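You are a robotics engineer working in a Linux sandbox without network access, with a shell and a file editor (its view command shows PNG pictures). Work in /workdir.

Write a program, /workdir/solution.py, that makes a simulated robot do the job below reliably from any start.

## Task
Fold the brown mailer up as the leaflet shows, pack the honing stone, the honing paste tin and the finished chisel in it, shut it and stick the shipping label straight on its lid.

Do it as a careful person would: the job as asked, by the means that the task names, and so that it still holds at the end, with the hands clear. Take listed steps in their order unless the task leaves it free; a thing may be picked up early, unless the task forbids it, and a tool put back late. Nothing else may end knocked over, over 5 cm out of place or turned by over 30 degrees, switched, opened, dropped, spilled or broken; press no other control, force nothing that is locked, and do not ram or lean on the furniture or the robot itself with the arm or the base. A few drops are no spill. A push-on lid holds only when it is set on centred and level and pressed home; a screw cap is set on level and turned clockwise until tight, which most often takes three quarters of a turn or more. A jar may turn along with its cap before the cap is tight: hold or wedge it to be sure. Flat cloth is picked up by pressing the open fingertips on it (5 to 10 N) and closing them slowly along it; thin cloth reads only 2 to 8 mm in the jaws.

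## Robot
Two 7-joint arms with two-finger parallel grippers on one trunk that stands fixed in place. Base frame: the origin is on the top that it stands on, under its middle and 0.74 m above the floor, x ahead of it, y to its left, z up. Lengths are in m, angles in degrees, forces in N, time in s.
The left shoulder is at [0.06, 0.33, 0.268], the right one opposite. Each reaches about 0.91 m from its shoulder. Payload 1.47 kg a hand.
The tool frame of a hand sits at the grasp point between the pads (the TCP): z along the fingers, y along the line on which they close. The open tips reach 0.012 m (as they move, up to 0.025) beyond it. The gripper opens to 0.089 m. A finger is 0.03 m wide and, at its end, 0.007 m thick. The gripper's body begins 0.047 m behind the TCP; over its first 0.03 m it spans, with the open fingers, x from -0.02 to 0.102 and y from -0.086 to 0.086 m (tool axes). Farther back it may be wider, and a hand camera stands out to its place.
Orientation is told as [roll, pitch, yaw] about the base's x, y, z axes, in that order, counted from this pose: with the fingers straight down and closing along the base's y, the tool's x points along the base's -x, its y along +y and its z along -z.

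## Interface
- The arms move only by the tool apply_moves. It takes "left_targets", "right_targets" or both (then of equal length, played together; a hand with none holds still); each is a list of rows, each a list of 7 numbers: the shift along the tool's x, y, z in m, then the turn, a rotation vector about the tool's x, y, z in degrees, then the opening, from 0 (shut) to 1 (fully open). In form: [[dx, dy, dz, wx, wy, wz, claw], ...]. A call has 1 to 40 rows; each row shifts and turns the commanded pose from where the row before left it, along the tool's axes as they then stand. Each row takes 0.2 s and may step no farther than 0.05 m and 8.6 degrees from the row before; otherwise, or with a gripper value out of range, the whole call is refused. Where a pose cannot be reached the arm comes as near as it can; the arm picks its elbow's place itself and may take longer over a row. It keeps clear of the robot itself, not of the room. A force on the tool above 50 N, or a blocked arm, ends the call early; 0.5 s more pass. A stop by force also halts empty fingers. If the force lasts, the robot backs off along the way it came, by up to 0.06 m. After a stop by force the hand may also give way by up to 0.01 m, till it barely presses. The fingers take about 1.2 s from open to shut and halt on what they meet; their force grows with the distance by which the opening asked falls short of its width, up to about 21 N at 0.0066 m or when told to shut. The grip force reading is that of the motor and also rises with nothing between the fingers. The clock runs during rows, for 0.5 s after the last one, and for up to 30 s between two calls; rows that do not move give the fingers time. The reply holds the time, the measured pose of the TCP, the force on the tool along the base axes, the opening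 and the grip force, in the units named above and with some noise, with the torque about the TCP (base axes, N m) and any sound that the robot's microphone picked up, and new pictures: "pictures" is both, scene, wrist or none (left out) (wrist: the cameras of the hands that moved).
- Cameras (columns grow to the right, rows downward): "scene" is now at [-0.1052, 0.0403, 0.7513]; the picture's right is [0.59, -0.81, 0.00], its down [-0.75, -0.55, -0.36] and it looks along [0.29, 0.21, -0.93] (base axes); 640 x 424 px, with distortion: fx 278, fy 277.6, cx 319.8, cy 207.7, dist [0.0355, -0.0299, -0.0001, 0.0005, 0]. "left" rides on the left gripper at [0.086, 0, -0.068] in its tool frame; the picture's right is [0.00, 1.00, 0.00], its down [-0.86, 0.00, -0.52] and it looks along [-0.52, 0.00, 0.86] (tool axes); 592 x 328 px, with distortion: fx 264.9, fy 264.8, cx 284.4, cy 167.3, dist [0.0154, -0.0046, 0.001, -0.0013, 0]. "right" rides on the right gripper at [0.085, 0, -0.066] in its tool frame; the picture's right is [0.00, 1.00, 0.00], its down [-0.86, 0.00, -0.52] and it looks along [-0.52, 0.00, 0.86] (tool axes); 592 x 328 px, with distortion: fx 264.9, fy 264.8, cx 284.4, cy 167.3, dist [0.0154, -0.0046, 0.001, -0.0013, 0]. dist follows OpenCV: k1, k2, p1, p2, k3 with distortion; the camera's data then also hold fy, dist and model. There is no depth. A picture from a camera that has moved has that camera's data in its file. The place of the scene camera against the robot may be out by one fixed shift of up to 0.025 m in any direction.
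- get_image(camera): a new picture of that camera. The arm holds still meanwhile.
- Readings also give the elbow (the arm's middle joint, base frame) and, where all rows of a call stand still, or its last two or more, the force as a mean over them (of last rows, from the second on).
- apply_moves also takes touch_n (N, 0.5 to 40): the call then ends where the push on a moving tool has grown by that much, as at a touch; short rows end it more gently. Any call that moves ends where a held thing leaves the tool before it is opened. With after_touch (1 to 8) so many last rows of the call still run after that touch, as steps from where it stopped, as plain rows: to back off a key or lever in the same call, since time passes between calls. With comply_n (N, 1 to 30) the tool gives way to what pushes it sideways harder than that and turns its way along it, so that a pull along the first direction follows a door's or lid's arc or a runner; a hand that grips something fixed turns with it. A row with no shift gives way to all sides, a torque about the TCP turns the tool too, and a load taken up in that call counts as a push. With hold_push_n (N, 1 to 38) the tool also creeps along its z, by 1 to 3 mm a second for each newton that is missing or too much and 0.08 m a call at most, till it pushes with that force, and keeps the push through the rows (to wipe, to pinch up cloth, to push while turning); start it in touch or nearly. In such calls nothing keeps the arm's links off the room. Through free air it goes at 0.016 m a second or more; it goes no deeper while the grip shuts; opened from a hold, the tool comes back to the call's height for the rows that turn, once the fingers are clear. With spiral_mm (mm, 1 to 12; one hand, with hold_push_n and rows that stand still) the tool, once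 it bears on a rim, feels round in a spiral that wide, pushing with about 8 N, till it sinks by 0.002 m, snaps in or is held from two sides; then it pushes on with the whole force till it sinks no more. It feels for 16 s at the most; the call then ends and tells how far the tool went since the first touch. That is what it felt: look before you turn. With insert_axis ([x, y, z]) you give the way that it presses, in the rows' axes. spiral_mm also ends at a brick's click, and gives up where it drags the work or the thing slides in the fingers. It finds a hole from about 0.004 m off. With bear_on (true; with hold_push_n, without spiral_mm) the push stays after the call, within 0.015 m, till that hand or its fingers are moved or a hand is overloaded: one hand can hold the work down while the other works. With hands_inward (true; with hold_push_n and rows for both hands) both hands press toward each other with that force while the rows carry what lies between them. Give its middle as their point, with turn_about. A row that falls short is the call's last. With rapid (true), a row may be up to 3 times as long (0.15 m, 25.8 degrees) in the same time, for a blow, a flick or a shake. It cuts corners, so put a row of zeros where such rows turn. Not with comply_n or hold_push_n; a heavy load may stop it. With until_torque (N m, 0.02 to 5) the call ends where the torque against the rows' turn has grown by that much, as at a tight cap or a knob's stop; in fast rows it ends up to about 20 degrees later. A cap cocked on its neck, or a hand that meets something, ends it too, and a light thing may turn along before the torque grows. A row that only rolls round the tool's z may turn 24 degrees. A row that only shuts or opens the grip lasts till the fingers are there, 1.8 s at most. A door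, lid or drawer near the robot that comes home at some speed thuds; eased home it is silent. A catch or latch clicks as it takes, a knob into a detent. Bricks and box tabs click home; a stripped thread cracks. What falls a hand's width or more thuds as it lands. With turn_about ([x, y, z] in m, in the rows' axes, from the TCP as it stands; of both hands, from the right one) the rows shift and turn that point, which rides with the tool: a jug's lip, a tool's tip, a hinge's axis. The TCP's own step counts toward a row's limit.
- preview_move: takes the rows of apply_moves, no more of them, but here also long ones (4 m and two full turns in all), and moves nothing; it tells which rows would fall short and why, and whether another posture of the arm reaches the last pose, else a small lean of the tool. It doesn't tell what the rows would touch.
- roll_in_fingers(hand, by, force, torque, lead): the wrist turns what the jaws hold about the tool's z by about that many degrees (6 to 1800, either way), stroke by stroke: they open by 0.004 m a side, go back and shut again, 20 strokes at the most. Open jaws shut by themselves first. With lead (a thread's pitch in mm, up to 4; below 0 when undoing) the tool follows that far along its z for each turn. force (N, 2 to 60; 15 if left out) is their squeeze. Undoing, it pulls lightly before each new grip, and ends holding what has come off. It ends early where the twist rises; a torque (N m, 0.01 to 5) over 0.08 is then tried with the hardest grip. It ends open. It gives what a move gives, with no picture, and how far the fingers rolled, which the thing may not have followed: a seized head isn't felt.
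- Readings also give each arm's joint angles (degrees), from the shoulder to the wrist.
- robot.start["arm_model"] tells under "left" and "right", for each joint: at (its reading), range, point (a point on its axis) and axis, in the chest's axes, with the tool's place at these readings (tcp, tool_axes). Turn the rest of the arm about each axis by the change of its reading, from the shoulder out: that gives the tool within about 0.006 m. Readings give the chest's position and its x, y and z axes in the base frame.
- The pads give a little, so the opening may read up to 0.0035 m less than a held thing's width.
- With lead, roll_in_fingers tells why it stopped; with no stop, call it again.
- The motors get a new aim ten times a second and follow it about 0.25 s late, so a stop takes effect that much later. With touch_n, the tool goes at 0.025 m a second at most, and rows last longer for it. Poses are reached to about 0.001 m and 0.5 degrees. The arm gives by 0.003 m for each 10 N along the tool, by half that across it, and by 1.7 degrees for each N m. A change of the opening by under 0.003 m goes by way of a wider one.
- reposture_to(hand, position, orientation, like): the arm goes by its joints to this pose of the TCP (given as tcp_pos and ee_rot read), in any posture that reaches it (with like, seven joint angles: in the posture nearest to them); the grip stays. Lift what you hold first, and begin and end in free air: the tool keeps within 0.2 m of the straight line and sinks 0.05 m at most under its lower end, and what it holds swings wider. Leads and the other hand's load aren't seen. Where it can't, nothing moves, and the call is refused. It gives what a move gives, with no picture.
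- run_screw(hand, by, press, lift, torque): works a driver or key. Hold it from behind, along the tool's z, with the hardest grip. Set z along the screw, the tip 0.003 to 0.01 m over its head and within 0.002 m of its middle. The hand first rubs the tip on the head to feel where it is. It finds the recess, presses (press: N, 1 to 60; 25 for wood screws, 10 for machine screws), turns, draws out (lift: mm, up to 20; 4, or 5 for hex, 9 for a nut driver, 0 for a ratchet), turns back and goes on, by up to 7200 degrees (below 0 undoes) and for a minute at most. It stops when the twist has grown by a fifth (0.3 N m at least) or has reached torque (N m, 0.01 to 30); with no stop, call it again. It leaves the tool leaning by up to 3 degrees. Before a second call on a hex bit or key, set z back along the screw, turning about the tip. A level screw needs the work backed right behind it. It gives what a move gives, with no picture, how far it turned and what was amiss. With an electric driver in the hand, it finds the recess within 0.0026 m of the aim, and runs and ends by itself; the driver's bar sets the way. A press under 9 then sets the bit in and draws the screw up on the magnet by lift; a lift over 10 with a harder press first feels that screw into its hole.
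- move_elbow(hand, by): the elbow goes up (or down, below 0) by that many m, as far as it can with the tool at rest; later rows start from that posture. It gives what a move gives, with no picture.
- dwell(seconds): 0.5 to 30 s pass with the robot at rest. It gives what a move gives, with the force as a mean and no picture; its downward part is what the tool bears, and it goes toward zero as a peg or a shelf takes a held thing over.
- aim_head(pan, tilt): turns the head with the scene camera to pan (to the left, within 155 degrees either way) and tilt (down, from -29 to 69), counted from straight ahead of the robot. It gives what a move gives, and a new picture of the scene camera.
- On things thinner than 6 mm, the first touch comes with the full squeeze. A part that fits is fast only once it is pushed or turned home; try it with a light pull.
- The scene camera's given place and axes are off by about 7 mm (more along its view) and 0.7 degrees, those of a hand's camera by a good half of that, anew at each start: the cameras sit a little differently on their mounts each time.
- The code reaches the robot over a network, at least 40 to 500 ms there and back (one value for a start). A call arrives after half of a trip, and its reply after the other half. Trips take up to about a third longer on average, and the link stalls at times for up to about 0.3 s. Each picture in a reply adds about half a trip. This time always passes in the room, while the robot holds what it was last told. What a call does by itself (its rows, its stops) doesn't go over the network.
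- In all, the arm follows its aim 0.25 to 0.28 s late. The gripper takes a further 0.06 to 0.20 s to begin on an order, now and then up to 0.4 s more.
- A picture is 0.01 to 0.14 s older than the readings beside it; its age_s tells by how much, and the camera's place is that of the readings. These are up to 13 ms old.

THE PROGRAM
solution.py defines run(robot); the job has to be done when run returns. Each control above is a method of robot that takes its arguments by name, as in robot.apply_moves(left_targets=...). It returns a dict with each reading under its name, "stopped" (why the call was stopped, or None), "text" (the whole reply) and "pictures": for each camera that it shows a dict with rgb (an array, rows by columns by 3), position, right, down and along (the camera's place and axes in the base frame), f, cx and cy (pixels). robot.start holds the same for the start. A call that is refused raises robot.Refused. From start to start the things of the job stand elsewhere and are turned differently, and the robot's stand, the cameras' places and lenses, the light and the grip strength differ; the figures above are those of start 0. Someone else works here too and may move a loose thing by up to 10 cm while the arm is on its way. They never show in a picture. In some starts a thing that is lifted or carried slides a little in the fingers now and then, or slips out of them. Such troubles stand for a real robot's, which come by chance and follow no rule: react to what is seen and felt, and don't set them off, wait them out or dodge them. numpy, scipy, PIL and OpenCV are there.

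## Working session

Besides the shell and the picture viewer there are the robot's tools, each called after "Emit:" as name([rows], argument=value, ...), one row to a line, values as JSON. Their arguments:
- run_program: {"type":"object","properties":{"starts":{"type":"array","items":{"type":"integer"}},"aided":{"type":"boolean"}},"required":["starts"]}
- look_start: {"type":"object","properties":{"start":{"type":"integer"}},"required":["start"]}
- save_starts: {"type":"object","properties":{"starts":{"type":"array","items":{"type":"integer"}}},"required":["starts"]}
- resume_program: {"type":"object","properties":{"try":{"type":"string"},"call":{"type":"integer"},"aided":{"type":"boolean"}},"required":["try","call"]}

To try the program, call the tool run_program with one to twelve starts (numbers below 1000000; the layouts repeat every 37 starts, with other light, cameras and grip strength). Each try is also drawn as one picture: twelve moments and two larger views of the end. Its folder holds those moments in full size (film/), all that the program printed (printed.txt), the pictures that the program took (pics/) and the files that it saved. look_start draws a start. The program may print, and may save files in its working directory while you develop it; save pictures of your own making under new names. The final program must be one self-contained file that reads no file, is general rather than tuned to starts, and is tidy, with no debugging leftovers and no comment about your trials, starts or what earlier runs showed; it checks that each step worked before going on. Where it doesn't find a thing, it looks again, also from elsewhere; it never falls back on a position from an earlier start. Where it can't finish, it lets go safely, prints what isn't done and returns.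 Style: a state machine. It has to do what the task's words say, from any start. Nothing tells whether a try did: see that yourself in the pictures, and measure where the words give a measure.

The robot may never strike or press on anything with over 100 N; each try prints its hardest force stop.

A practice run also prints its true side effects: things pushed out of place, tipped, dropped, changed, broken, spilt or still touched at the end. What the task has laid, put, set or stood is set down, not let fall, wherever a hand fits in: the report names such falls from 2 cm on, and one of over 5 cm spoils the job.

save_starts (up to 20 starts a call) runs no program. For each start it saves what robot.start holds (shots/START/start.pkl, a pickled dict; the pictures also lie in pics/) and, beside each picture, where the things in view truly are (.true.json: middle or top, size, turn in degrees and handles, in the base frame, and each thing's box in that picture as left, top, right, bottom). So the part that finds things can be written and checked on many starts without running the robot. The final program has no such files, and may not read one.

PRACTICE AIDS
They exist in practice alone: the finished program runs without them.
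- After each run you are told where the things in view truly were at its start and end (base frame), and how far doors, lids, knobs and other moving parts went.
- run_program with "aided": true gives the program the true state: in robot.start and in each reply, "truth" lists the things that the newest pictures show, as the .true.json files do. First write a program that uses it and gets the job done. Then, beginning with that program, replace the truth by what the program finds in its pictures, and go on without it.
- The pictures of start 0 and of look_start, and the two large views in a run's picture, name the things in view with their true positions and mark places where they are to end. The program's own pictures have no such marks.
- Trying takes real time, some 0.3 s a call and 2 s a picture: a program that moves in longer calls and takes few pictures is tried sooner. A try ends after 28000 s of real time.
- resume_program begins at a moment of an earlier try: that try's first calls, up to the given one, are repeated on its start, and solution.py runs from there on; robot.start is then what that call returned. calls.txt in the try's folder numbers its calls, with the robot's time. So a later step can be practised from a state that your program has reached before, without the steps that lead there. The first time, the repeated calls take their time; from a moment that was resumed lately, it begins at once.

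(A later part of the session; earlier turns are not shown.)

```bash
cd /workdir; cat src/a_core.py
```

```text
import cv2
import numpy as np
from scipy import ndimage, optimize, spatial
from scipy.spatial.transform import Rotation

HANDS = ("left", "right")
EX, EY, UP = np.eye(3)
SPAN = 0.089                        # full opening of a gripper
HOME_AXES = np.diag([-1.0, 1.0, -1.0])
SHOULDER = {"left": np.array([0.06, 0.33, 0.268]), "right": np.array([0.06, -0.33, 0.268])}
PARK = {"left": np.array([0.36, 0.48, 0.24]), "right": np.array([0.36, -0.48, 0.24])}
STILL = [(None,)]                   # a waypoint that stays where it is


class Failed(Exception):
    """A step could not be done, or its check showed that it did not work."""


# ---------------------------------------------------------------- geometry

def vec(*values):
    return np.array(values, float)


def unit(v):
    return np.asarray(v, float) / np.linalg.norm(v)


def turn(axis, degrees):
    return Rotation.from_rotvec(np.radians(degrees) * unit(axis)).as_matrix()


def sin(degrees):
    return np.sin(np.radians(degrees))


def cos(degrees):
    return np.cos(np.radians(degrees))


def heading(v):
    return float(np.degrees(np.arctan2(v[1], v[0])))


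def wrap(degrees, period=360.0):
    return (degrees + period / 2) % period - period / 2


def angle_between(a, b):
    return np.degrees(Rotation.from_matrix(a.T @ b).magnitude())


def tool_axes(camera_side, lean_to=None, lean=0.0):
    """Fingers down, camera toward camera_side, then the wrist leaned toward lean_to."""
    x = unit(vec(camera_side[0], camera_side[1], 0))
    axes = np.stack([x, np.cross(-UP, x), -UP], 1)
    return axes if lean_to is None else turn(np.cross(UP, lean_to), lean) @ axes


def tip_reach(grip):
    """How far the fingertips stand beyond the TCP at this opening."""
    return np.interp(grip, [0, .12, .25, .38, .5, .62, .75, .88, 1],
                     [24.3, 24.9, 25.1, 24.8, 23.8, 22.1, 19.6, 16.2, 12.3]) / 1000


def tip_offset(axes, grip, side=None):
    """From the TCP to midway between the tips, or to the pad's end of the finger that lies toward side."""
    across = 0.0 if side is None else np.sign(axes[:, 1] @ side) * grip * SPAN / 2
    return axes @ vec(0, across, tip_reach(grip))


def tip_at(point, axes, grip, side=None):
    """The waypoint that puts that tip at point."""
    return point - tip_offset(axes, grip, side), axes, grip


def hand_points(grip):
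    """Points on the fingers and the body of a hand, in its tool frame."""
    half, reach = grip * SPAN * 500, tip_reach(grip) * 1000
    finger = [(x, half + y, s) for x in (-15, -5, 5, 15) for y in (0, 6) for s in range(0, 39, 2)]
    back = [(half + 13, s) for s in range(8, 49, 2)] + [(half + 13 + 3.5 * k, 48 + k) for k in range(1, 11)]
    finger += [(x, y, s) for x in (-7, 7) for y, s in back + [(half + 48, 65), (half + 48, 72)]]
    points = [(x, side * y, reach - s) for x, y, s in finger for side in (1, -1)]
    for xs, y, zs in (((-28, 37), 52, (-46, -156)), ((-55, -30), 18, (-81, -118)), ((72, 115), 20, (-64, -101))):
        points += [(x, across, z) for x in np.linspace(*xs, 4) for across in np.linspace(-y, y, 5) for z in np.linspace(*zs, 6)]
    return np.array(points) / 1000


def other(hand):
    return "right" if hand == "left" else "left"


def side_of(hand):
    return 1 if hand == "left" else -1


# ---------------------------------------------------------------- the arms

def column(x, y, radius, top):
    return np.array([(x + radius * cos(a), y + radius * sin(a), z)
                     for a in range(0, 360, 30) for z in np.arange(0, top, 0.025)])


TRUNK = np.vstack([column(-0.014, 0, 0.055, 0.6), column(0.06, 0.33, 0.065, 0.34), column(0.06, -0.33, 0.065, 0.34)])


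def arm_balls(hand, position, axes, grip):
    """Balls (centres, radii) that enclose a hand, its wrist and its forearm, the elbow being up."""
    half = grip * SPAN / 2
    pairs = [(0, half + 0.004, 0.012, 0.017), (0, half + 0.009, -0.015, 0.017), (0, half + 0.035, -0.045, 0.02),
             (0, 0.022, -0.07, 0.038), (0, 0.018, -0.125, 0.04)]
    balls = np.array(pairs + [(x, -y, z, r) for x, y, z, r in pairs]
                     + [(-0.04, 0, -0.1, 0.027), (0.094, 0, -0.082, 0.03), (0.06, 0, -0.105, 0.015),
                        (0, 0, -0.175, 0.048), (0, 0, -0.225, 0.05), (0, 0, -0.265, 0.05)])
    knee = position - 0.247 * axes[:, 2]
    outward = (knee - SHOULDER[hand]) * vec(1, 1, 0)
    wrist = knee - 0.076 * unit(outward - axes[:, 2] * (outward @ axes[:, 2]))
    reach = wrist - SHOULDER[hand]
    length = np.clip(np.linalg.norm(reach), 0.13, 0.64)
    along = (0.298 ** 2 - 0.351 ** 2 + length ** 2) / (2 * length)
    upward = unit(UP - unit(reach) * unit(reach)[2])
    elbow = SHOULDER[hand] + unit(reach) * along + upward * np.sqrt(0.298 ** 2 - along ** 2)
    forearm = wrist + np.outer((0, 0.2, 0.4, 0.7, 1), elbow - wrist)
    return np.vstack([position + balls[:, :3] @ axes.T, forearm]), np.r_[balls[:, 3], 0.06, 0.055, 0.055, 0.06, 0.065]


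def arm_gap(hand, pose, other_pose):
    """How far apart the arms are, with hand at pose and the other one at other_pose."""
    (centres, radii), (others, other_radii) = arm_balls(hand, *pose), arm_balls(other(hand), *other_pose)
    return (np.linalg.norm(centres[:, None] - others, axis=2) - radii[:, None] - other_radii).min()


class Rig:
    """The robot, with the commanded pose of each hand kept in the base frame."""

    def __init__(self, robot):
        self.robot = robot
        self.reply = robot.start
        self.aim, self.grip = {}, {}
        self.loaded = set()         # hands whose commanded pose has crept away in a force-controlled move
        self.keep_off()
        for hand in HANDS:
            self.resync(hand)
            self.grip[hand] = float(np.clip(self.width(hand) / SPAN, 0, 1))

    def call(self, name, **arguments):
        self.reply = {**self.reply, **getattr(self.robot, name)(**arguments)}
        return self.reply

    def pose(self, hand):
        axes = Rotation.from_euler("xyz", self.reply[hand + "_ee_rot"], degrees=True).as_matrix()
        return vec(*self.reply[hand + "_tcp_pos"]), axes @ HOME_AXES

    def width(self, hand):
        return self.reply[hand + "_gripper_width"]

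    def force(self, hand):
        return vec(*self.reply[hand + "_wrist_force"])

    def tip(self, hand, side=None):
        position, axes = self.pose(hand)
        return position + tip_offset(axes, self.width(hand) / SPAN, side)

    def resync(self, hand):
        self.aim[hand] = self.pose(hand)

    def _poses(self, hand, waypoints, step, swing):
        """One pose per row. A waypoint is (position, axes, grip); what is left out or None stays."""
        position, axes = self.aim[hand]
        grip, poses = self.grip[hand], []
        for waypoint in waypoints:
            given = (*waypoint, None, None)[:3]
            goal, goal_axes, grip = (old if new is None else new for new, old in zip(given, (position, axes, grip)))
            spin = Rotation.from_matrix(axes.T @ goal_axes).as_rotvec()
            rows = max(np.linalg.norm(goal - position) / step, np.degrees(np.linalg.norm(spin)) / swing)
            rows = max(1, int(np.ceil(rows - 1e-6)))
            for part in np.arange(1, rows + 1) / rows:
                poses.append((position + (goal - position) * part,
                              axes @ Rotation.from_rotvec(spin * part).as_matrix(), grip))
            position, axes = goal, goal_axes
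        return poses

    def play(self, paths, step=0.045, swing=8.4, **options):
        """Runs waypoints for one or both hands. Returns why the move ended early, or None."""
        plans = {hand: self._poses(hand, path, step, swing) for hand, path in paths.items()}
        length = max(len(plan) for plan in plans.values())
        for plan in plans.values():
            plan += plan[-1:] * (length - len(plan))
        for first in range(0, length, 40):
            targets = {}
            for hand, plan in plans.items():
                rows = targets[hand + "_targets"] = []
                for goal, goal_axes, grip in plan[first:first + 40]:
                    position, axes = self.aim[hand]
                    spin = np.degrees(Rotation.from_matrix(axes.T @ goal_axes).as_rotvec())
                    rows.append([float(v) for v in (*(axes.T @ (goal - position)), *spin, grip)])
                    self.aim[hand], self.grip[hand] = (goal, goal_axes), grip
            reply = self.call("apply_moves", **targets, **options)
            reason = reply["stopped"] or ("out of reach" if "out of reach" in reply["text"] else None)
            for hand in plans:
                if "hold_push_n" in options:
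                    self.loaded.add(hand)
                if reason or hand in self.loaded:
                    self.resync(hand)
                if "hold_push_n" not in options:
                    self.loaded.discard(hand)
            if reason:
                return reason
        return None

    def together(self, paths, **options):
        """As play, where nothing but a touch that was asked for may end the move. Tells whether one did."""
        reason = self.play(paths, **options)
        if reason and "changed by as much as was asked" not in reason:
            raise Failed("a move ended early: " + reason)
        return bool(reason)

    def move(self, hand, waypoints, **options):
        return self.together({hand: waypoints}, **options)

    def shift(self, hand, by, grip=None, **options):
        return self.move(hand, [(self.aim[hand][0] + by, None, grip)], **options)

    def set_grip(self, hand, grip):
        return self.move(hand, [(None, None, grip)])

    def route(self, hand, goal, height, vias=()):
        """Waypoints up to height, round the shoulder and down to goal. The wrist rolls the way that
        its last joint allows: all along the way, or between the two places vias."""
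        position, axes = self.aim[hand]
        shoulder = SHOULDER[hand]

        def polar(place, tool):
            lean = Rotation.align_vectors([tool[:, 2]], [-UP])[0]
            bearing = heading(place - 0.25 * tool[:, 2] - shoulder)
            roll = wrap(bearing - heading(lean.inv().apply(tool[:, 0])))
            return vec(np.hypot(*(place - shoulder)[:2]), heading(place - shoulder), max(place[2], height),
                       *lean.as_rotvec(), bearing, roll)

        def pose(radius, azimuth, z, lean_x, lean_y, lean_z, bearing, roll):
            place = vec(shoulder[0] + radius * cos(azimuth), shoulder[1] + radius * sin(azimuth), z)
            upright = tool_axes((cos(bearing - roll), sin(bearing - roll)))
            return place, Rotation.from_rotvec((lean_x, lean_y, lean_z)).as_matrix() @ upright

        stops = [polar(position, axes), polar(*goal[:2])]
        joint = -side_of(hand) * self.reply[hand + "_joint angles"][6]
        if abs(stops[0][7]) > 120 and abs(joint) > 120:
            stops[0][7] = joint + wrap(stops[0][7] - joint)
        stops[1:1] = [np.r_[polar(via, HOME_AXES)[:7], stop[7]] for via, stop in zip(vias, stops)]
        path = [(*pose(*stops[0]), self.grip[hand])] if position[2] < height - 0.002 else []
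        for first, last in zip(stops, stops[1:]):
            (p, a), (q, b) = pose(*first), pose(*last)
            roll = abs(last[7] - first[7] - last[6] + first[6]) + np.degrees(np.linalg.norm((last - first)[3:6])) / 2
            rows = int(np.ceil(max(np.linalg.norm(q - p) / 0.042, roll / 8, angle_between(a, b) / 8, 1)))
            path += [(*pose(*(first + (last - first) * part / rows)), goal[2]) for part in range(1, rows + 1)]
        return path + [goal]

    def travel(self, hand, goal, height=0.0):
        """Brings a hand to goal through free air, at that height at least, and clear of the other arm
        and of what stands about."""
        start, end = self.aim[hand][0], goal[0]
        near_start, near_end = (SHOULDER[hand] * vec(1, 1, 0) + 0.28 * unit((p - SHOULDER[hand]) * vec(1, 1, 0))
                                for p in (start, end))
        ends = [(pose, self.gaps(hand, pose) - 0.005) for pose in ((*self.aim[hand], self.grip[hand]), goal)]

        def free(pose):
            """Near its ends the way may be as narrow as it is there."""
            needed = [gaps + 0.2 * np.hypot(*(pose[0] - at[0])[:2]) + 0.0002 * angle_between(pose[1], at[1])
                      for at, gaps in ends]
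            return (self.gaps(hand, pose) >= np.min(needed + [vec(0.035, 0.018)], axis=0)).all()

        for vias in ((), (start, start), (end, end), (near_start, end), (start, near_end),
                     (near_start, near_end), (PARK[hand], PARK[hand])):
            for level in np.arange(max(height, min(start[2], end[2])), 0.42, 0.04):
                path = self.route(hand, goal, level, vias)
                if all(free(pose) for pose in self._poses(hand, path, 0.02, 10)):
                    return self.move(hand, path)
        raise Failed("no free way was found for the " + hand + " hand")

    def gaps(self, hand, pose):
        """How far that hand would be from the other arm, and from what stands about."""
        centres, radii = arm_balls(hand, *pose)
        return vec(arm_gap(hand, pose, (*self.aim[other(hand)], self.grip[other(hand)])),
                   (self.obstacles.query(centres)[0] - radii).min())

    def keep_off(self, *point_sets):
        self.obstacles = spatial.cKDTree(np.vstack([TRUNK, *point_sets]))

    def park(self, hand, height=0.2):
        self.travel(hand, (PARK[hand], tool_axes(EX), self.grip[hand]), height)

    def push(self, hand, waypoints, direction, force, **options):
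        """Runs waypoints while the hand keeps up a force along direction."""
        axis = [float(v) for v in self.aim[hand][1].T @ unit(direction)]
        return self.move(hand, waypoints, hold_push_n=force, insert_axis=axis, **options)

    def press(self, hand, force, bias=0.0):
        """From just above a surface: down to the touch, then a push that lasts while the other hand works.
        The arm pushes askew at first; that is taken out, but for the sideways force bias."""
        if not self.shift(hand, -0.03 * UP, touch_n=4, step=0.005):
            raise Failed("nothing was felt under the holding hand")
        self.push(hand, STILL * 4, -UP, force, bear_on=True)
        for _ in range(2):
            askew = self.force(hand) * vec(1, 1, 0) + bias
            if np.linalg.norm(askew) > 2:
                self.push(hand, [(self.aim[hand][0] + 0.00055 * askew,)] + STILL * 2, -UP, force, bear_on=True)
```

```bash
cd /workdir; cat src/b_mailer.py src/e_fold.py; cat dev.py
```

```text
# ---------------------------------------------------------------- the mailer

CARD = 0.003
FRONT, BACK, LID, TUCK = 0.0615, -0.0617, -0.125, -0.243        # creases of the flat blank, along its x
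EAR, SIDE, TOP, INNER, WING = 0.1049, 0.1083, 0.1713, 0.1781, 0.097     # and along its y
WALL = 0.063
SIDE_REACH = 0.239
SIDES = (1, -1)


def blank_panels():
    """name: (parent, a point of the crease, the way from it to the free edge, outline), as the blank lies flat.
    Its x runs from the middle of the base to the front wall, its y to the left."""
    def mirrored(half):
        return half + [(x, -y) for x, y in half[::-1]]

    def both_ends(half):
        return half + [(-x, y) for x, y in half[::-1]]

    panels = {"base": (None, None, None, mirrored([(61.5, 108.3), (-61.7, 108.3)])),
              "front": ("base", FRONT * EX, EX, mirrored([(61.5, 104.9), (124.5, 104.9)])),
              "back": ("base", BACK * EX, -EX, mirrored([(-61.7, 104.9), (-125, 104.9)])),
              "lid": ("back", LID * EX, -EX, mirrored([(-125, 97), (-243, 97)])),
              "tuck": ("lid", TUCK * EX, -EX, mirrored([(-243, 92), (-288, 92), (-300, 80)]))}
    ear = [(65, 104.9), (65, 162), (105, 162), (121, 145), (121, 104.9)]
    for side in SIDES:
        for name, parent, crease, outline in (
                ("front ear", "front", EAR, ear), ("back ear", "back", EAR, [(-x, y) for x, y in ear]),
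                ("outer", "base", SIDE, both_ends([(63, 108.3), (63, 171.3)])),
                ("top", ("outer", side), TOP, both_ends([(60, 171.3), (60, 178.1)])),
                ("inner", ("top", side), INNER, both_ends([(58, 178.1), (55, 239)])),
                ("wing", "lid", WING, [(-125, 97), (-140, 125), (-178, 150), (-219, 150), (-240, 97)])):
            panels[name, side] = (parent, side * crease * EY, side * EY, [(x, side * y) for x, y in outline])
    return {name: (*panel[:3], np.array(panel[3]) / 1000) for name, panel in panels.items()}


PANELS = blank_panels()


class Mailer:
    """Where the mailer stands and how far each crease is folded, in degrees."""

    def __init__(self, centre, facing, folds=None):
        self.centre, self.facing = vec(centre[0], centre[1], 0), facing
        self.x, self.y = vec(cos(facing), sin(facing), 0), vec(-sin(facing), cos(facing), 0)
        self.folds = {name: 0.0 for name in PANELS if name != "base"} | (folds or {})

    def folded(self, folds):
        return Mailer(self.centre, self.facing, self.folds | folds)

    def moved(self, centre, facing):
        return Mailer(centre, facing, self.folds)

    def at(self, x, y, z=0.0):
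        return self.centre + x * self.x + y * self.y + z * UP

    def local(self, points):
        return (points - self.centre) @ np.stack([self.x, self.y, UP], 1)

    def frame(self, name):
        """Rotation and shift that take a panel from the flat blank, whose mid-plane is z = 0, to its place."""
        parent, crease, outward, _ = PANELS[name]
        if parent is None:
            return np.stack([self.x, self.y, UP], 1), self.centre + CARD / 2 * UP
        rotation, shift = self.frame(parent)
        fold = turn(np.cross(outward, UP), self.folds[name])
        return rotation @ fold, shift + rotation @ (crease - fold @ crease)

    def on(self, name, x, y, inward=0.0):
        rotation, shift = self.frame(name)
        return rotation @ vec(x, y, inward) + shift

    def against(self, name, x, y, axes, grip=0.0, finger=None, face=-1):
        """The waypoint at which a hand, or its finger that lies toward finger, just touches a panel's outer (-1)
        or inner (1) face, with the tip beside that place of the panel."""
        rotation, shift = self.frame(name)
        position, points = tip_at(self.on(name, x, y), axes, grip, finger)[0], hand_points(grip)
        if finger is not None:
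            points = points[points[:, 1] * (axes[:, 1] @ finger) > 0]
        away = face * rotation[:, 2]
        away = unit(away - max(0, away @ axes[:, 2]) * axes[:, 2])
        local, local_away = (position + points @ axes.T - shift) @ rotation, away @ rotation
        needed = (face * CARD / 2 - local[:, 2]) / local_away[2]
        meets = within(PANELS[name][3], (local + np.outer(needed, local_away))[:, :2])
        return position + needed[meets].max(initial=0) * away, axes, grip

    def points(self, spacing=0.02):
        """Points all over the card."""
        found = []
        for name, (*_, outline) in PANELS.items():
            rotation, shift = self.frame(name)
            found.append(spread(outline, spacing) @ rotation[:, :2].T + shift)
        return np.vstack(found)


def within(outline, points):
    """Which of the points lie in a convex outline."""
    edges = np.roll(outline, -1, 0) - outline
    away = points[:, None] - outline
    turns = edges[:, 0] * away[..., 1] - edges[:, 1] * away[..., 0]
    return (turns >= 0).all(1) | (turns <= 0).all(1)


def spread(outline, spacing):
    """Points along a convex outline and within it."""
    rim = np.vstack([np.linspace(a, b, int(np.linalg.norm(b - a) / spacing) + 2)[:-1]
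                     for a, b in zip(outline, np.roll(outline, -1, 0))])
    middle = outline.mean(0)
    rings = int(np.ptp(outline, axis=0).min() / 2 / spacing) + 1
    return np.vstack([middle + (rim - middle) * part / rings for part in range(1, rings + 1)] + [middle])


def arc(outward, degrees, radius, behind=0.0):
    """From a level crease to a point of its flap, which lay toward outward and is folded up by degrees;
    behind is the distance from the flap's mid-plane toward its outer face."""
    return (radius * cos(degrees) + behind * sin(degrees)) * outward + (radius * sin(degrees) - behind * cos(degrees)) * UP


# ---------------------------------------------------------------- folding

def near_hand(side):
    """The hand on that side of the mailer."""
    return "left" if side > 0 else "right"


def keyframes(table, count):
    """Evenly spaced rows between the rows of a table."""
    table = np.array(table, float)
    at = np.linspace(0, len(table) - 1, count)
    return np.stack([np.interp(at, np.arange(len(table)), column) for column in table.T], 1)


class Folding:
    """The steps of the leaflet up to the open tray."""

    def hold_down(self, hand, spot, axes, force, bias=0.0):
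        self.rig.travel(hand, tip_at(spot + 0.018 * UP, axes, 0))
        self.rig.press(hand, force, bias)

    def lift_off(self, hand, by=0.05, grip=None):
        """Draws a hand back along its fingers."""
        self.rig.shift(hand, -by * self.rig.aim[hand][1][:, 2], grip)

    def pry(self, hand, crease, outward, reach, force, angle, camera_side):
        """Bends up a flap that lies flat: the flank of the shut fingers presses on its cut edge and takes it along."""
        rig = self.rig
        rig.travel(hand, tip_at(crease + (reach + 0.021) * outward + 0.011 * UP, tool_axes(camera_side), 0))
        rig.shift(hand, -0.017 * UP, touch_n=2, step=0.004)
        floor = rig.pose(hand)[0][2]
        for _ in range(6):
            before = rig.pose(hand)[0]
            level = rig.aim[hand][0] + (floor + 0.0004 - before[2]) * UP
            felt = rig.move(hand, [(level,), (level - 0.009 * outward,)], touch_n=2.5, step=0.002)
            if felt and (before - rig.pose(hand)[0]) @ outward < 0.0012:
                break
        else:
            raise Failed("the edge of the card was not felt")
        for part in (0.6, 1):
            rig.push(hand, STILL * 3, -outward - 0.2 * UP, part * force)
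        seated = rig.aim[hand][0] - arc(outward, 0, reach)
        rig.push(hand, [(seated + arc(outward, a, reach),) for a in np.linspace(0, angle, 11)[1:]],
                          -arc(outward, angle / 3, 1), force)
        rig.shift(hand, arc(outward, 0, reach + 0.012) - arc(outward, angle, reach) * vec(1, 1, 0), step=0.015)

    def raise_front_wall(self):
        rig, box = self.rig, self.box
        side = 1 if box.centre[1] > 0 else -1
        hand, holder = near_hand(side), near_hand(-side)
        rig.park(hand)
        top = tip_at(box.at(FRONT + 0.062, 0.028 * side, 0.04), tool_axes(box.x), 0)
        for y, lean in ((0.01, 0), (-0.005, 0), (-0.005, 8), (-0.01, 14), (-0.015, 20), (-0.02, 26)):
            spot, axes = box.at(-0.018, y * side), tool_axes(side * box.y, -side * box.y, lean)
            if arm_gap(hand, top, tip_at(spot, axes, 0)) > 0:
                break
        self.hold_down(holder, spot, axes, 26, 6 * box.x)
        self.pry(hand, box.on("base", FRONT, 0.028 * side), box.x, WALL, 13, 40, box.x)
        box = self.look()
        if box.folds["front"] < 7:
            raise Failed("the front wall did not come up")
        crease, axes = box.on("base", FRONT, 0.06 * side), tool_axes(-side * box.y, box.x, 25)

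        def under(angle, depth):
            return tip_at(crease + arc(box.x, angle, WALL, CARD / 2) + depth * axes[:, 2], axes, 0.33, box.x)
        rig.travel(hand, tip_at(crease + (WALL + 0.008) * box.x + 0.002 * UP, axes, 0.33, box.x))
        rig.move(hand, [tip_at(crease + (WALL - 0.003) * box.x + 0.002 * UP, axes, 0.33, box.x)] + STILL, step=0.005)
        rig.move(hand, [under(*at) for at in ((14, 0.007), (22, 0.008), (30, 0.01), (40, 0.014), (50, 0.021),
                                              (58, 0.028), (63, 0.033))], step=0.01)
        rig.move(hand, [self.on_front_wall(box, side, 65, 0.2)], step=0.004)
        rig.set_grip(hand, 0)
        if rig.width(hand) < 0.001:
            raise Failed("the front wall was not caught")
        self.lift_off(holder, 0.12)
        goal, self.side = self.room_for_lid()
        self.box = box = self.slide(hand, side, box, goal, 65).folded({"front": 65})
        self.look()
        self.rig.travel(holder, tip_at(box.at(-0.15, -0.07 * side, 0.005), tool_axes(-side * box.y, -side * box.y, 12), 0))

        def lifted(tilt):
            place, axes, grip = self.on_front_wall(box, side, 65 - tilt * 2 / 3)
            crease, rotation = box.on("base", BACK, 0), turn(-box.y, tilt)
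            return crease + rotation @ (place - crease) + 0.003 * sin(tilt) * UP, rotation @ axes, grip
        rig.move(hand, [lifted(tilt) for tilt in np.linspace(0, 90, 16)])
        self.look()
        rig.move(hand, [lifted(tilt) for tilt in np.linspace(90, 42, 7)])
        self.lift_off(holder, 0.2)
        rig.move(hand, [lifted(tilt) for tilt in np.linspace(42, 0, 7)])
        self.look()
        rig.move(hand, [self.on_front_wall(box, side, a) for a in (72, 80, 88, 95, 102, 94, 86, 78, 70, 60)])
        rig.set_grip(hand, 0.3)
        self.lift_off(hand)
        self.look()

    def on_front_wall(self, box, side, angle, grip=0):
        """The waypoint of a hand that has the front wall, at that angle, between its fingers."""
        return tip_at(box.on("base", FRONT, 0.06 * side) + arc(box.x, angle, 0.03),
                      tool_axes(-side * box.y, box.x, 90 - angle), grip)

    def slide(self, hand, side, box, goal, angle):
        """Draws the mailer over the table by its front wall."""
        way = [box.moved(box.centre + (goal.centre - box.centre) * part, box.facing + (goal.facing - box.facing) * part)
               for part in np.linspace(0, 1, 6)]
        poses = [self.on_front_wall(stop, side, angle) for stop in way]
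        self.rig.move(hand, [(place + 0.003 * UP, axes, grip) for place, axes, grip in poses] + poses[-1:],
                      step=0.015, swing=3)
        return way[-1]

    def front_path(self, box, side):
        axes = tool_axes(box.x)
        return [box.folded({"front": angle}).against("front", FRONT + reach, 0.088 * side, axes)
                for angle, reach in keyframes([(box.folds["front"] - 10, 0.036), (85, 0.046), (120, 0.05), (140, 0.054)], 16)]

    def back_path(self, box, side):
        axes, rest, way = tool_axes(side * box.y), box.folds["back"], []
        for back, lid, reach, y in keyframes([(rest - 8, 0, 0.115, 0.131), ((rest + 85) / 2, 13, 0.146, 0.131), (85, 17, 0.15, 0.131),
                                              (107, 20, 0.14, 0.126), (120, 12, 0.1, 0.104), (131, 4, 0.066, 0.088),
                                              (142, 0, 0.054, 0.085)], 25):
            bent = box.folded({"back": back, "lid": lid})
            name = ("wing", side) if y > WING + 0.007 else "lid" if reach > WALL else "back"
            way.append(bent.against(name, BACK - reach, y * side, axes))
        return way

    def crease(self, hand, goal):
        """Presses on till the hand is there, although the arm gives."""
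        for force in (20, 27, 31, 35, 38):
            short = goal - self.rig.pose(hand)[0]
            if short[2] > -0.002:
                break
            self.rig.push(hand, STILL * 4, short * vec(1, 1, 0) + 1.3 * short[2] * UP, force)

    def raise_back_wall(self):
        rig, box, side = self.rig, self.box, self.side
        hand, holder = near_hand(-side), near_hand(side)
        self.hold_down(holder, box.at(0.01, 0.185 * side), tool_axes(box.x, side * box.y, 39), 18)
        way = self.front_path(box, side)
        rig.travel(hand, way[0])
        rig.move(hand, way, step=0.015)
        self.crease(hand, self.look().folded({"front": 160}).against("front", FRONT + 0.055, 0.088 * side, way[0][1])[0])
        self.look()
        rig.move(hand, way[:4:-1] + [(way[5][0] + 0.04 * UP,)])
        box = self.look()
        way = self.back_path(box, side)
        rig.travel(hand, way[0])
        for k in (0, 7, 14):
            rig.move(hand, way[k:k + 7], step=0.02)
            self.look()
        rig.move(hand, way[21:], step=0.01)
        self.look()
        rig.move(hand, way[20:3:-1], step=0.03)
        self.lift_off(holder)
        rig.shift(hand, -0.02 * box.x + 0.03 * UP)
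        self.look()

    @staticmethod
    def holding(box, side, angle, grip=0.0):
        """The waypoint of the hand on that side when it holds the front wall at that angle."""
        return tip_at(box.on("base", FRONT, 0.03 * side) + arc(box.x, angle, 0.024),
                      turn(box.y, 90 - angle) @ tool_axes(side * box.y, side * box.y, 22), grip)

    def take_front_wall(self, side):
        rig, hand, box = self.rig, near_hand(side), self.box
        place, axes, grip = self.holding(box, side, box.folds["front"], grip=0.4)
        rig.travel(hand, (place - 0.065 * axes[:, 2], axes, grip))
        rig.move(hand, [(place,)], step=0.02)
        rig.set_grip(hand, 0)
        if rig.width(hand) < 0.001:
            raise Failed("the front wall was not caught")
        self.held = side
        return self.look()

    def carry(self, goal):
        """Slides the mailer to goal by the front wall."""
        box = self.box
        way = [self.holding(box.moved(box.centre + (goal.centre - box.centre) * part, box.facing + (goal.facing - box.facing) * part),
                            self.held, box.folds["front"]) for part in np.linspace(0, 1, 6)]
        self.rig.move(near_hand(self.held), [(place + 0.002 * UP, axes) for place, axes, _ in way] + way[-1:], step=0.025, swing=5)
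        self.box = box.moved(goal.centre, goal.facing)
        return self.look()

    def leave_front_wall(self):
        self.rig.set_grip(near_hand(self.held), 0.4)
        self.lift_off(near_hand(self.held), 0.07)

    def ear_path(self, box, end, side):
        """The hand leans out of the way of the lid and its wing."""
        name, way = ("front ear" if end > 0 else "back ear", side), []
        table = [(0, 90, 14), (168, 90, 14)] if end > 0 else [(0, 90, 47), (45, 90, 44), (88, 85, 30), (132, 75, 18), (176, 60, 16)]
        for angle, bearing, lean in keyframes(table, 21):
            axes = tool_axes(box.x, cos(bearing) * box.x + sin(bearing) * side * box.y, lean)
            way.append(box.folded({name: angle}).against(name, end * 0.087, side * (EAR + 0.04), axes))
        behind = 0.014 + 0.057 * sin(max(0, -box.folds[name]))
        return [(way[0][0] + end * behind * box.x, *way[0][1:])] + way

    def fold_ears(self, side):
        rig, hand = self.rig, near_hand(side)
        for end in (-1, 1):
            way = self.ear_path(self.box, end, side)
            rig.travel(hand, (way[0][0] - 0.05 * way[0][1][:, 2], *way[0][1:]))
            rig.move(hand, way + STILL, step=0.02)
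            self.look()
            rig.move(hand, way[:-10:-1])
            self.lift_off(hand, 0.065)
            self.look()

    def side_path(self, box, side):
        """The inner finger lifts the side, lays it over the ears and rolls its end down, while the outer one backs the wall."""
        way, inward = [], -side * box.y
        for outer, top, inner, reach, lean, grip in keyframes([
                (14, 6, 6, 0.04, 45, 0), (50, 8, 8, 0.04, 42, 0), (88, 10, 10, 0.04, 32, 0.3),
                (91, 45, 15, 0.041, 30, 0.72), (91, 70, 20, 0.041, 26, 0.72)], 21):
            bent = box.folded({("outer", side): outer, ("top", side): top, ("inner", side): inner})
            way.append(bent.against(("inner", side), 0.014, side * (INNER + reach), tool_axes(box.x, -inward, lean), grip, inward))
        for down, reach, lean in keyframes([(8, 0.041, 24), (35, 0.042, 17), (62, 0.044, 8), (88, 0.046, 0)], 16):
            bent = box.folded({("outer", side): 90, ("top", side): 90, ("inner", side): down})
            tip = bent.on(("inner", side), 0.014, side * (INNER + reach), -CARD / 2)
            grip = (SIDE + CARD / 2 - side * box.local(tip)[1]) / cos(lean) / SPAN
            way.append(tip_at(tip, tool_axes(box.x, -inward, lean), grip, inward))
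        return way

    def take_back_ear(self, side):
        """Grips that back ear and draws the back wall upright by it."""
        rig, hand, box = self.rig, near_hand(side), self.box

        def on_ear(back, ear, grip=0.0):
            bent = box.folded({"back": back, ("back ear", side): ear})
            rotation = bent.frame(("back ear", side))[0]
            along, down = side * rotation[:, 1], rotation[:, 0]
            axes = np.stack([along, np.cross(down, along), down], 1) @ turn(EY, -22)
            return tip_at(bent.on(("back ear", side), BACK - 0.02, side * (EAR + 0.033)), axes, grip)
        place, axes, grip = on_ear(box.folds["back"], 90, 0.33)
        rig.travel(hand, (place - 0.06 * axes[:, 2], axes, grip))
        rig.move(hand, [(place,)], step=0.02)
        rig.set_grip(hand, 0)
        if rig.width(hand) < 0.001:
            raise Failed("the back ear was not caught")
        rig.move(hand, [on_ear(back, 90) for back in np.linspace(box.folds["back"], 93, 7)])
        self.look()

    def fold_side(self, side):
        rig, hand, holder, box = self.rig, near_hand(side), near_hand(-side), self.box
        way = self.side_path(box, side)
        below = tip_at(box.at(0.014, side * (SIDE_REACH - 0.019), 0.02), way[0][1], 0)
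        rig.travel(hand, (below[0] + 0.03 * side * box.y + 0.004 * UP, *below[1:]))
        (place, axes), crease = rig.aim[holder], box.on("base", 0, -side * SIDE)
        lift = [(crease + rotation @ (place - crease), rotation @ axes)
                for rotation in (turn(side * box.x, tilt) for tilt in np.linspace(0, 10, 6))]
        rig.move(holder, lift)
        rig.move(hand, [below], step=0.015)
        self.look()
        rig.together({holder: lift[::-1], hand: [(below[0] + (way[0][0] - below[0]) * part,) for part in np.linspace(0, 1, 6) ** 2]})
        rig.push(holder, STILL * 4, -UP, 12, bear_on=True)
        self.look()
        rig.move(hand, way[:6], step=0.02)
        self.look()
        rig.move(hand, way[6:11], step=0.02)
        self.look()
        for k in range(11, 37, 5):
            felt = rig.move(hand, way[k:k + 5], step=0.015, touch_n=18)
            self.look()
            if felt:
                raise Failed("the side would not roll")
        rig.set_grip(hand, 0)
        self.look()

    def bend_lid_back(self, side):
        """Makes room above the tray."""
        rig, hand, box = self.rig, near_hand(side), self.box
        way = [box.folded({"lid": angle}).against("tuck", -0.278, 0.04 * side, tool_axes(box.x), face=1)
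               for angle in np.linspace(box.folds["lid"] + 8, -42, 9)]
        rig.travel(hand, way[0])
        rig.move(hand, way + way[-2::-1], step=0.03)
        self.lift_off(hand, 0.04)
        self.look()
"""dev harness: loads src/*.py into one namespace, adds logging + truth"""
import sys, glob, time, pickle, os
for f in sorted(glob.glob('/workdir/src/*.py')): exec(compile(open(f).read(),f,'exec'),globals())
np.set_printoptions(precision=4,suppress=True,linewidth=220)
TRUTH={};REC=[]
class Spy:
    def __init__(s,robot):
        s._r=robot;REC.append(('start',{},{a:b for a,b in robot.start.items() if a not in('pictures','truth','text')}));s.start=robot.start;s.Refused=robot.Refused;s.n=0;s.take(robot.start);s.quiet=False
    def take(s,rep):
        for t in rep.get('truth') or []: TRUTH[t['name'].replace('brown mailer ','')]=t
    def __getattr__(s,name):
        f=getattr(s._r,name)
        def g(**k):
            s.n+=1;rep=f(**k);s.take(rep);REC.append((name,k,{a:b for a,b in rep.items() if a not in('pictures','truth','text')}));pickle.dump(REC,open('rec.pkl','wb'))
            fr=sys._getframe(1);names=[]
            while fr:
                if fr.f_code.co_name not in('call','play','together','move','shift','run','<lambda>','<module>','g') and ('/workdir' in fr.f_code.co_filename or 'solution' in fr.f_code.co_filename): names.append(f'{fr.f_code.co_name}:{fr.f_lineno}')
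                fr=fr.f_back
            hs=[h for h in HANDS if h+'_targets' in k or k.get('hand')==h or np.linalg.norm(rep.get(h+'_wrist_force',0))>2.5]
            extra=[l for l in rep['text'].split('\n') if not l.startswith(('left_','right_','time_s','chest','head','left joints','right joints','truth'))]
            ex=' | '.join(extra).replace("the force on the tool changed by as much as was asked; the commanded pose now lies on the row's line, as far along as the tool got",'touch')[:230]
            o=f"#{s.n} {rep.get('time_s',0):.0f}s {'<'.join(names[:2])} {name if name!='apply_moves' else ''}"
            for h in hs: o+=f" {h[0]}{np.round(np.array(rep[h+'_tcp_pos'])*1e3,1)} F={rep[h+'_wrist_force']} w={rep[h+'_gripper_width']*1e3:.1f}"+(f" T={rep[h+'_ft_torque']} q={np.round(rep[h+'_joint angles']).astype(int)}" if VERB[0] else '')+(f" ELBOW{rep[h+'_elbow'][2]:.2f}" if rep[h+'_elbow'][2]<0.3 else '')
            if rep.get('truth'):
                T=rep['truth'];o+=' '+str({SHORT(t['name']):t['now'] for t in T if 'now' in t and abs(t['now'])>0.9})+str([(t['centre'],t['yaw'],t['tilt']) for t in T if t['name']=='brown mailer'])
            print(o,ex);return rep
        return g
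VERB=[0]
def SHORT(n): return n.replace('brown mailer ','').replace('right ','+').replace('left ','-').replace(' wall','')
def log(): sys.stdout=open('log.txt','w',buffering=1)
def true_box():
    t=TRUTH['brown mailer'];R=turn(UP,t['yaw']-90);return vec(t['centre'][0],t['centre'][1],0),R[:,0],R[:,1]
def start_no(): return int(os.getcwd().split('start')[-1].split('_')[0].split('/')[0])
def ang(n): return TRUTH[n]['now']
TNAME={'front':'front wall','back':'back wall','lid':'lid','tuck':'tuck flap'}
for _s,_n in((1,'right'),(-1,'left')):
    for _k,_v in(('front ear','front ear'),('back ear','back ear'),('outer','outer wall'),('top','wall top'),('inner','inner wall'),('wing','lid wing')): TNAME[_k,_s]=_n+' '+_v
def true_mailer(things,old=None):
    T={t['name'].replace('brown mailer ',''):t for t in things}
    b=T.get('brown mailer')
    folds=dict(old.folds) if old else {}
    for k,v in TNAME.items():
        if v in T: folds[k]=T[v]['now']
    if b is None and old is None: return None
    x0=[*b['centre'][:2],b['yaw']-90] if b else [*old.centre[:2],old.facing]
    def res(p):
        m=Mailer(p[:2],p[2],folds);o=[(p[0]-x0[0])*(1 if b else .01),(p[1]-x0[1])*(1 if b else .01),(p[2]-x0[2])*(.001 if b else 1e-5)]
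        for k,v in TNAME.items():
            if v in T:
                R,sh=m.frame(PANELS[k][0]);out=R@PANELS[k][2];d=vec(*T[v]['pivot'])-(R@PANELS[k][1]+sh)
                if PANELS[k][0]=='base' or k[0] in('top','inner'): o+=list(d[:2])
                else: ax=np.cross(out,R[:,2]);o+=list((d-ax*(d@ax))[:2]*0.5)
        return o
    p=optimize.least_squares(res,x0,x_scale=[.001,.001,.3]).x
    return Mailer(p[:2],p[2],folds)
EDGE=[.405,.432,.48,.489,.426,.399,.372,.48,.354,.474,.489,.387,.435,.48,.381,.372,.435,.354,.399,.351,.411,.387,.381,.489,.432,.375,.36,.432,.369,.423,.441,.429,.351,.471,.432,.408,.42]
class DevJob(Folding,Room):
    def __init__(s,robot,things=None):
        s.rig=Rig(robot) if robot else None;s.box=None;s.items={};s.feeder=(vec(0.1,0.55,0),0,(.12,.118));s.table_edge=EDGE[start_no()%37] if robot else 0
        s.update(things or robot.start['truth'])
    def update(s,things):
        s.box=true_mailer(things,s.box)
        for t in things:
            if t['name'] in('honing stone','honing paste tin','finished chisel'): s.items[t['name']]=(vec(*t['centre']),t['yaw'],t['size'])
            if t['name']=='shipping label' and not hasattr(s,'label'): s.label=t;s.feeder=(vec(*t['centre'])-0.02*turn(UP,t['yaw']-90)[:,0],t['yaw']-90,(.145,.12))
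        if s.rig:
            c,f,(a,b)=s.feeder;rect=spread(np.array([(a,b),(a,-b),(-a,-b),(-a,b)])/2,0.02)@turn(UP,f)[:2,:2].T+c[:2]
            s.rig.keep_off(s.box.points(),np.c_[rect,np.full(len(rect),.075)])
    def look(s,camera='scene'):
        s.update(s.rig.call('get_image',camera=camera)['truth']);return s.box
    def save(s,tag):
        d={k:v for k,v in s.__dict__.items() if k!='rig'};d['box']=(s.box.centre,s.box.facing,s.box.folds);d['_rig']=(s.rig.aim,s.rig.grip,s.rig.loaded,{k:v for k,v in s.rig.reply.items() if k!='pictures'})
        pickle.dump(d,open(f'/workdir/state/{start_no()}_{tag}.pkl','wb'));print('SAVED',tag,'at call',s.rig.robot.n+getattr(s,'n0',0))
    @classmethod
    def load(c,robot,tag):
        s=c.__new__(c);d=pickle.load(open(f'/workdir/state/{start_no()}_{tag}.pkl','rb'));rg=d.pop('_rig');robot.start={**rg[3],**robot.start}
        s.__dict__.update(d);s.box=Mailer(*d['box']);s.rig=Rig(robot);s.rig.aim,s.rig.grip,s.rig.loaded=rg[:3];s.update([]);return s
```

```bash
cd /workdir; cat tools/last.sh; cat tools/draw.py; cat src/f_room.py; cat lib0.py; ls runs | tail -5; ls runs/040_start33 runs/040_start33/pics | head -80; tools/last.sh 040 | tail -32 | cut -c1-600
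```

```text
#!/bin/bash
# usage: last.sh [run-prefix] [from-line]
cd /workdir; p=${1:-$(ls runs | tail -1 | cut -c1-3)}; [ "$p" = - ] && p=$(ls runs | tail -1 | cut -c1-3)
for d in runs/${p}_*; do echo "== $d"; python3 tools/short.py $d/log.txt ${2:-1} ${W:-230}; done
"""offline drawings: hand clouds vs mailer, three orthographic views in the box frame"""
import sys;sys.path.insert(0,'/workdir')
from dev import *
def panel_gaps(box,pose):
    P=pose[0]+hand_points(pose[2])@pose[1].T;o={}
    for n,(*_,out) in PANELS.items():
        R,sh=box.frame(n);L=(P-sh)@R;d=np.array([-cv2.pointPolygonTest(np.float32(out*1e3),(float(a*1e3),float(b*1e3)),True) for a,b in L[:,:2]])
        o[n]=np.hypot(np.maximum(d,0),L[:,2]*1e3).min()-1.5
    o['table']=P[:,2].min()*1e3
    return o
def report(box,pose,lim=6,pre=''):
    g=panel_gaps(box,pose);print(pre,(box.local(pose[0]+tip_offset(pose[1],pose[2]))*1e3).round(0),{(k if isinstance(k,str) else k[0]+'+-'[k[1]<0]):round(float(v),1) for k,v in g.items() if v<lim})
def draw(frames,view='yz',out='/workdir/v/a.png',cols=4,sc=1300,c=(0,0,0.1),size=(420,380)):
    ims=[]
    for box,poses in frames:
        im=np.full((size[1],size[0],3),255,np.uint8);ax={'yz':(1,2),'xz':(0,2),'xy':(0,1)}[view]
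        def px(P): L=box.local(P)-c;return np.int32(np.c_[size[0]/2+L[:,ax[0]]*sc,size[1]/2-L[:,ax[1]]*sc])
        for n,(*_,o) in PANELS.items():
            R,sh=box.frame(n);cv2.polylines(im,[px(o@R[:,:2].T+sh)],True,(30,90,160),1,cv2.LINE_AA)
        for pose in poses:
            for u in px(pose[0]+hand_points(pose[2])@pose[1].T): cv2.circle(im,tuple(map(int,u)),1,(0,0,0),-1)
        cv2.rectangle(im,(0,0),(size[0]-1,size[1]-1),(200,200,200));ims.append(im)
    while len(ims)%cols: ims.append(ims[0]*0+255)
    cv2.imwrite(out,np.vstack([np.hstack(ims[i:i+cols]) for i in range(0,len(ims),cols)]))


def gap_to_rectangle(points, centre, facing, size):
    """How far the nearest of the points is from a rectangle on the table."""
    local = (points[..., :2] - centre[:2]) @ turn(UP, facing)[:2, :2]
    return np.linalg.norm(np.maximum(np.abs(local) - vec(*size[:2]) / 2, 0), axis=-1).min(-1)


class Room:
    """Finds places on the table."""

    def room_for_lid(self):
        """Where the mailer can stand while its lid is swung up, and by which side's wing that is done."""
        box, best = self.box, (np.inf, None, None)
        blank = Mailer((0, 0), 0, {"front": 90}).points(0.03)
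        start = gap_to_rectangle(box.points(0.03), *self.feeder)
        for x in np.arange(0.28, min(0.365, self.table_edge - 0.029), 0.01):
            for y in box.centre[1] + np.arange(-0.16, 0.161, 0.02):
                for facing in range(-30, 31, 10):
                    goal = box.moved((x, y), facing)
                    way = np.array([blank @ turn(UP, box.facing + (facing - box.facing) * part).T
                                    + box.centre + (goal.centre - box.centre) * part for part in (0.25, 0.5, 0.75, 1)])
                    if gap_to_rectangle(way, *self.feeder).min() < min(start, 0.02):
                        continue
                    cost = np.linalg.norm(goal.centre - box.centre) + 0.002 * abs(facing) + 0.001 * abs(facing - box.facing)
                    cost += 10 * max(0, 0.008 - self.fixtures(way[-1]).min())
                    cost += sum(0.15 for item in self.items.values() if gap_to_rectangle(way, *item).min() < 0.015)
                    for side in SIDES:
                        finger, holder = goal.at(-0.26, 0.12 * side), goal.at(0, 0.16 * side)
                        lacks = (0.08 - self.fixtures(finger[None])[0], holder[0] + 0.03 - self.table_edge,
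                                 0.08 - gap_to_rectangle(np.array([finger, holder + 0.05 * side * goal.y]), *self.feeder),
                                 abs(finger[1]) - 0.15, 0.085 - finger[0])
                        best = min(best, (cost + 20 * np.maximum(lacks, 0).sum(), goal, side), key=lambda entry: entry[0])
        print('room', best[0], best[1].centre, best[1].facing, best[2])
        return best[1:]

    @staticmethod
    def fixtures(points):
        """How far points are from the feet of the mast and the arms."""
        feet = np.array([(-0.014, 0, 0.055), (0.06, 0.33, 0.065), (0.06, -0.33, 0.065)])
        return (np.linalg.norm(points[:, None, :2] - feet[:, :2], axis=2) - feet[:, 2]).min(1)
import numpy as np, cv2, time
from scipy.spatial.transform import Rotation as Rot
R0=np.diag([-1.,1,-1])
def rpy(r): return Rot.from_euler('xyz',r,degrees=True).as_matrix()@R0
def pose(rep,h): return np.array(rep[h+'_tcp_pos'],float), rpy(rep[h+'_ee_rot'])
def rows_to(p,R,p1,R1,g,step=0.04,ang=8):
    n=int(max(1,np.ceil(np.linalg.norm(p1-p)/step),np.ceil(np.degrees(Rot.from_matrix(R.T@R1).magnitude())/ang)))
    w=Rot.from_matrix(R.T@R1).as_rotvec()/n
    out=[];Rc=R.copy()
    for i in range(n):
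        out.append([*(Rc.T@(p1-p)/n),*np.degrees(w),g]);Rc=Rc@Rot.from_rotvec(w).as_matrix()
    return [[float(x) for x in r] for r in out]
import json
def loadpic(path):
    d=json.load(open(path[:-4]+'.json'))
    for k in ('position','right','down','along','dist'): d[k]=np.array(d[k],float)
    d['rgb']=cv2.imread(path)[:,:,::-1].copy()
    return d
def K(p): return np.array([[p['f'],0,p['cx']],[0,p.get('fy',p['f']),p['cy']],[0,0,1]])
def rays(p,uv):
    uv=np.array(uv,float).reshape(-1,1,2)
    n=cv2.undistortPoints(uv,K(p),np.array(p['dist'],float)).reshape(-1,2)
    return n[:,:1]*p['right']+n[:,1:]*p['down']+p['along']
def onplane(p,uv,z=0):
    d=rays(p,uv); return p['position']+d*((z-p['position'][2])/d[:,2])[:,None]
def project(p,X):
    X=np.asarray(X,float); sh=X.shape[:-1]; d=X.reshape(-1,3)-p['position']
    z=d@p['along']; z=np.where(z<1e-3,np.nan,z); x=d@p['right']/z; y=d@p['down']/z
    k1,k2,p1,p2,k3=p['dist']; r2=x*x+y*y; r2=np.where(r2>3.0,np.nan,r2); s=1+k1*r2+k2*r2*r2+k3*r2**3
    xd=x*s+2*p1*x*y+p2*(r2+2*x*x); yd=y*s+p1*(r2+2*y*y)+2*p2*x*y
    return np.stack([p['f']*xd+p['cx'],p.get('fy',p['f'])*yd+p['cy']],-1).reshape(*sh,2)
def ortho(p,o,ex,ey,w,h,res):
    u,v=np.meshgrid(np.arange(w),np.arange(h))
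    X=np.array(o)+u[...,None]*res*np.array(ex)+v[...,None]*res*np.array(ey)
    m=np.nan_to_num(project(p,X),nan=-99).astype(np.float32)
    return cv2.remap(p['rgb'],m[...,0],m[...,1],cv2.INTER_CUBIC)
def tri(ps,uvs):
    A=np.zeros((3,3));b=np.zeros(3)
    for p,uv in zip(ps,uvs):
        d=rays(p,uv)[0];d/=np.linalg.norm(d);M=np.eye(3)-np.outer(d,d);A+=M;b+=M@p['position']
    return np.linalg.solve(A,b)
def to_rpy(R): return [float(x) for x in Rot.from_matrix(R@R0.T).as_euler('xyz',degrees=True)]
CAMR=np.array([[0,1,0],[-0.8565,0,-0.5162],[-0.5162,0,0.8565]]).T  # right, down, along in tool
CAMP=np.array([0.086,0,-0.068])
def look_pose(eye,target,right):
    a=np.array(target,float)-eye;a/=np.linalg.norm(a);r=np.array(right,float);r-=a*(a@r);r/=np.linalg.norm(r);d=np.cross(a,r)
    R=np.stack([r,d,a],1)@CAMR.T
    return np.array(eye)-R@CAMP,R
036_start33
037_start33
038_start33
039_start33
040_start33
runs/040_start33:
calls.txt
film
film.png
log.txt
pics
printed.txt
rec.pkl
solution.py

runs/040_start33/pics:
046_scene.json
046_scene.png
056_scene.json
056_scene.png
062_scene.json
062_scene.png
064_scene.json
064_scene.png
068_scene.json
068_scene.png
070_scene.json
070_scene.png
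072_scene.json
072_scene.png
074_scene.json
074_scene.png
079_scene.json
079_scene.png
086_scene.json
086_scene.png
088_scene.json
088_scene.png
092_scene.json
092_scene.png
095_scene.json
095_scene.png
099_scene.json
099_scene.png
102_scene.json
102_scene.png
104_scene.json
104_scene.png
112_scene.json
112_scene.png
114_scene.json
114_scene.png
117_scene.json
117_scene.png
120_scene.json
120_scene.png
123_scene.json
123_scene.png
126_scene.json
126_scene.png
128_scene.json
128_scene.png
136_scene.json
136_scene.png
140_scene.json
140_scene.png
143_scene.json
143_scene.png
145_scene.json
145_scene.png
147_scene.json
147_scene.png
149_scene.json
149_scene.png
151_scene.json
151_scene.png
#66 193s fold_ears:202 r[440.5 31.1 51.2] {-front ear=167} 
#67 0s look<fold_ears:203 pic 
#68 196s fold_ears:204 r[431.4 -12.6 51.4] {-front ear=99} 
#69 197s lift_off<fold_ears:205 r[434.3 -26.4 115.4] {-front ear=88} 
#70 0s look<fold_ears:206 pic 
#71 199s carry:179 l[424.4 138.5 47.7] F-0.6,0.6,2.8 box(362 100 2 0 0) 
#72 0s look<carry:181 pic 
#73 201s set_grip<leave_front_wall:184 l[424.3 138.5 47.6] w35.9 
#74 202s lift_off<leave_front_wall:185 l[427.1 164.4 111.7] 
SAVED ears-1 at call 108
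#75 205s travel<take_back_ear:234 l[296.9 205.2 119.4] w28.9 
#76 207s take_back_ear:235 l[311.9 204.9 62.2] 
#77 209s set_grip<take_back_ear:236 l[311.8 204.9 62] F1.3,-1.3,-0.2 w2.9 {+back ear=90} 
#78 211s take_back_ear:239 l[346 204.1 42.2] F-1.8,-0.5,3.8 {back=92} box(359 98 2 -1 0) 
#79 0s look<take_back_ear:240 pic 
#80 213s travel<fold_side:246 l[346.5 204 42.1] F-1.7,0.1,4.2 r[368 -167.8 42.1] 
#81 215s fold_side:250 l[347.1 211.4 41.8] F-1.0,-0.1,4.6 {+back ear=89 +outer=10} box(359 100 19 -2 9) 
#82 216s fold_side:251 r[368.2 -140 37.9] 
#83 0s look<fold_side:252 pic 
#84 218s fold_side:253 l[346.7 205.5 42.1] F-2.2,0.5,3.6 r[367.3 -146 40.4] {-inner=6 +outer=1 -wall top=7 -outer=13} box(358 98 3 -2 1) 
#85 219s push<fold_side:254 l[346.8 205.3 42.1] F-2.9,1.5,10 
#86 0s look<fold_side:255 pic 
#87 221s fold_side:256 l[346.9 205.1 42.1] F-2.8,2.0,13 r[368.5 -96.9 105.9] F-1.4,-1.1,-1.2 {-inner=8 -wall top=8 -outer=49} 
#88 0s look<fold_side:257 pic 
#89 223s fold_side:258 l[345.9 213.6 42.3] F-4.4,22,10 w5.5 r[380.6 -39.6 128.6] F7,-28,7 w34.5 {+back ear=93 -inner=12 -wall top=11 +outer=5 -outer=58} box(363 110 10 1 4) 
#90 0s look<fold_side:259 pic 
#91 225s fold_side:261 l[346.7 206.7 41.7] F-1.7,6,11 w3.4 r[371.5 -8.1 97] F-0.9,-4.4,9 w64.0 {+back ear=92 -inner=-4 -wall top=-4 -outer=73} box(364 104 2 1 0) 
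#92 0s look<fold_side:262 pic 
#93 227s fold_side:261 l[347.1 206.4 41.7] F-2.7,4.8,13 r[375.5 -7.7 96] F-0.3,-4.6,1.9 row 3 (right hand): touch
#94 0s look<fold_side:262 pic 
FAILED the side would not roll
271.9111382961273
```

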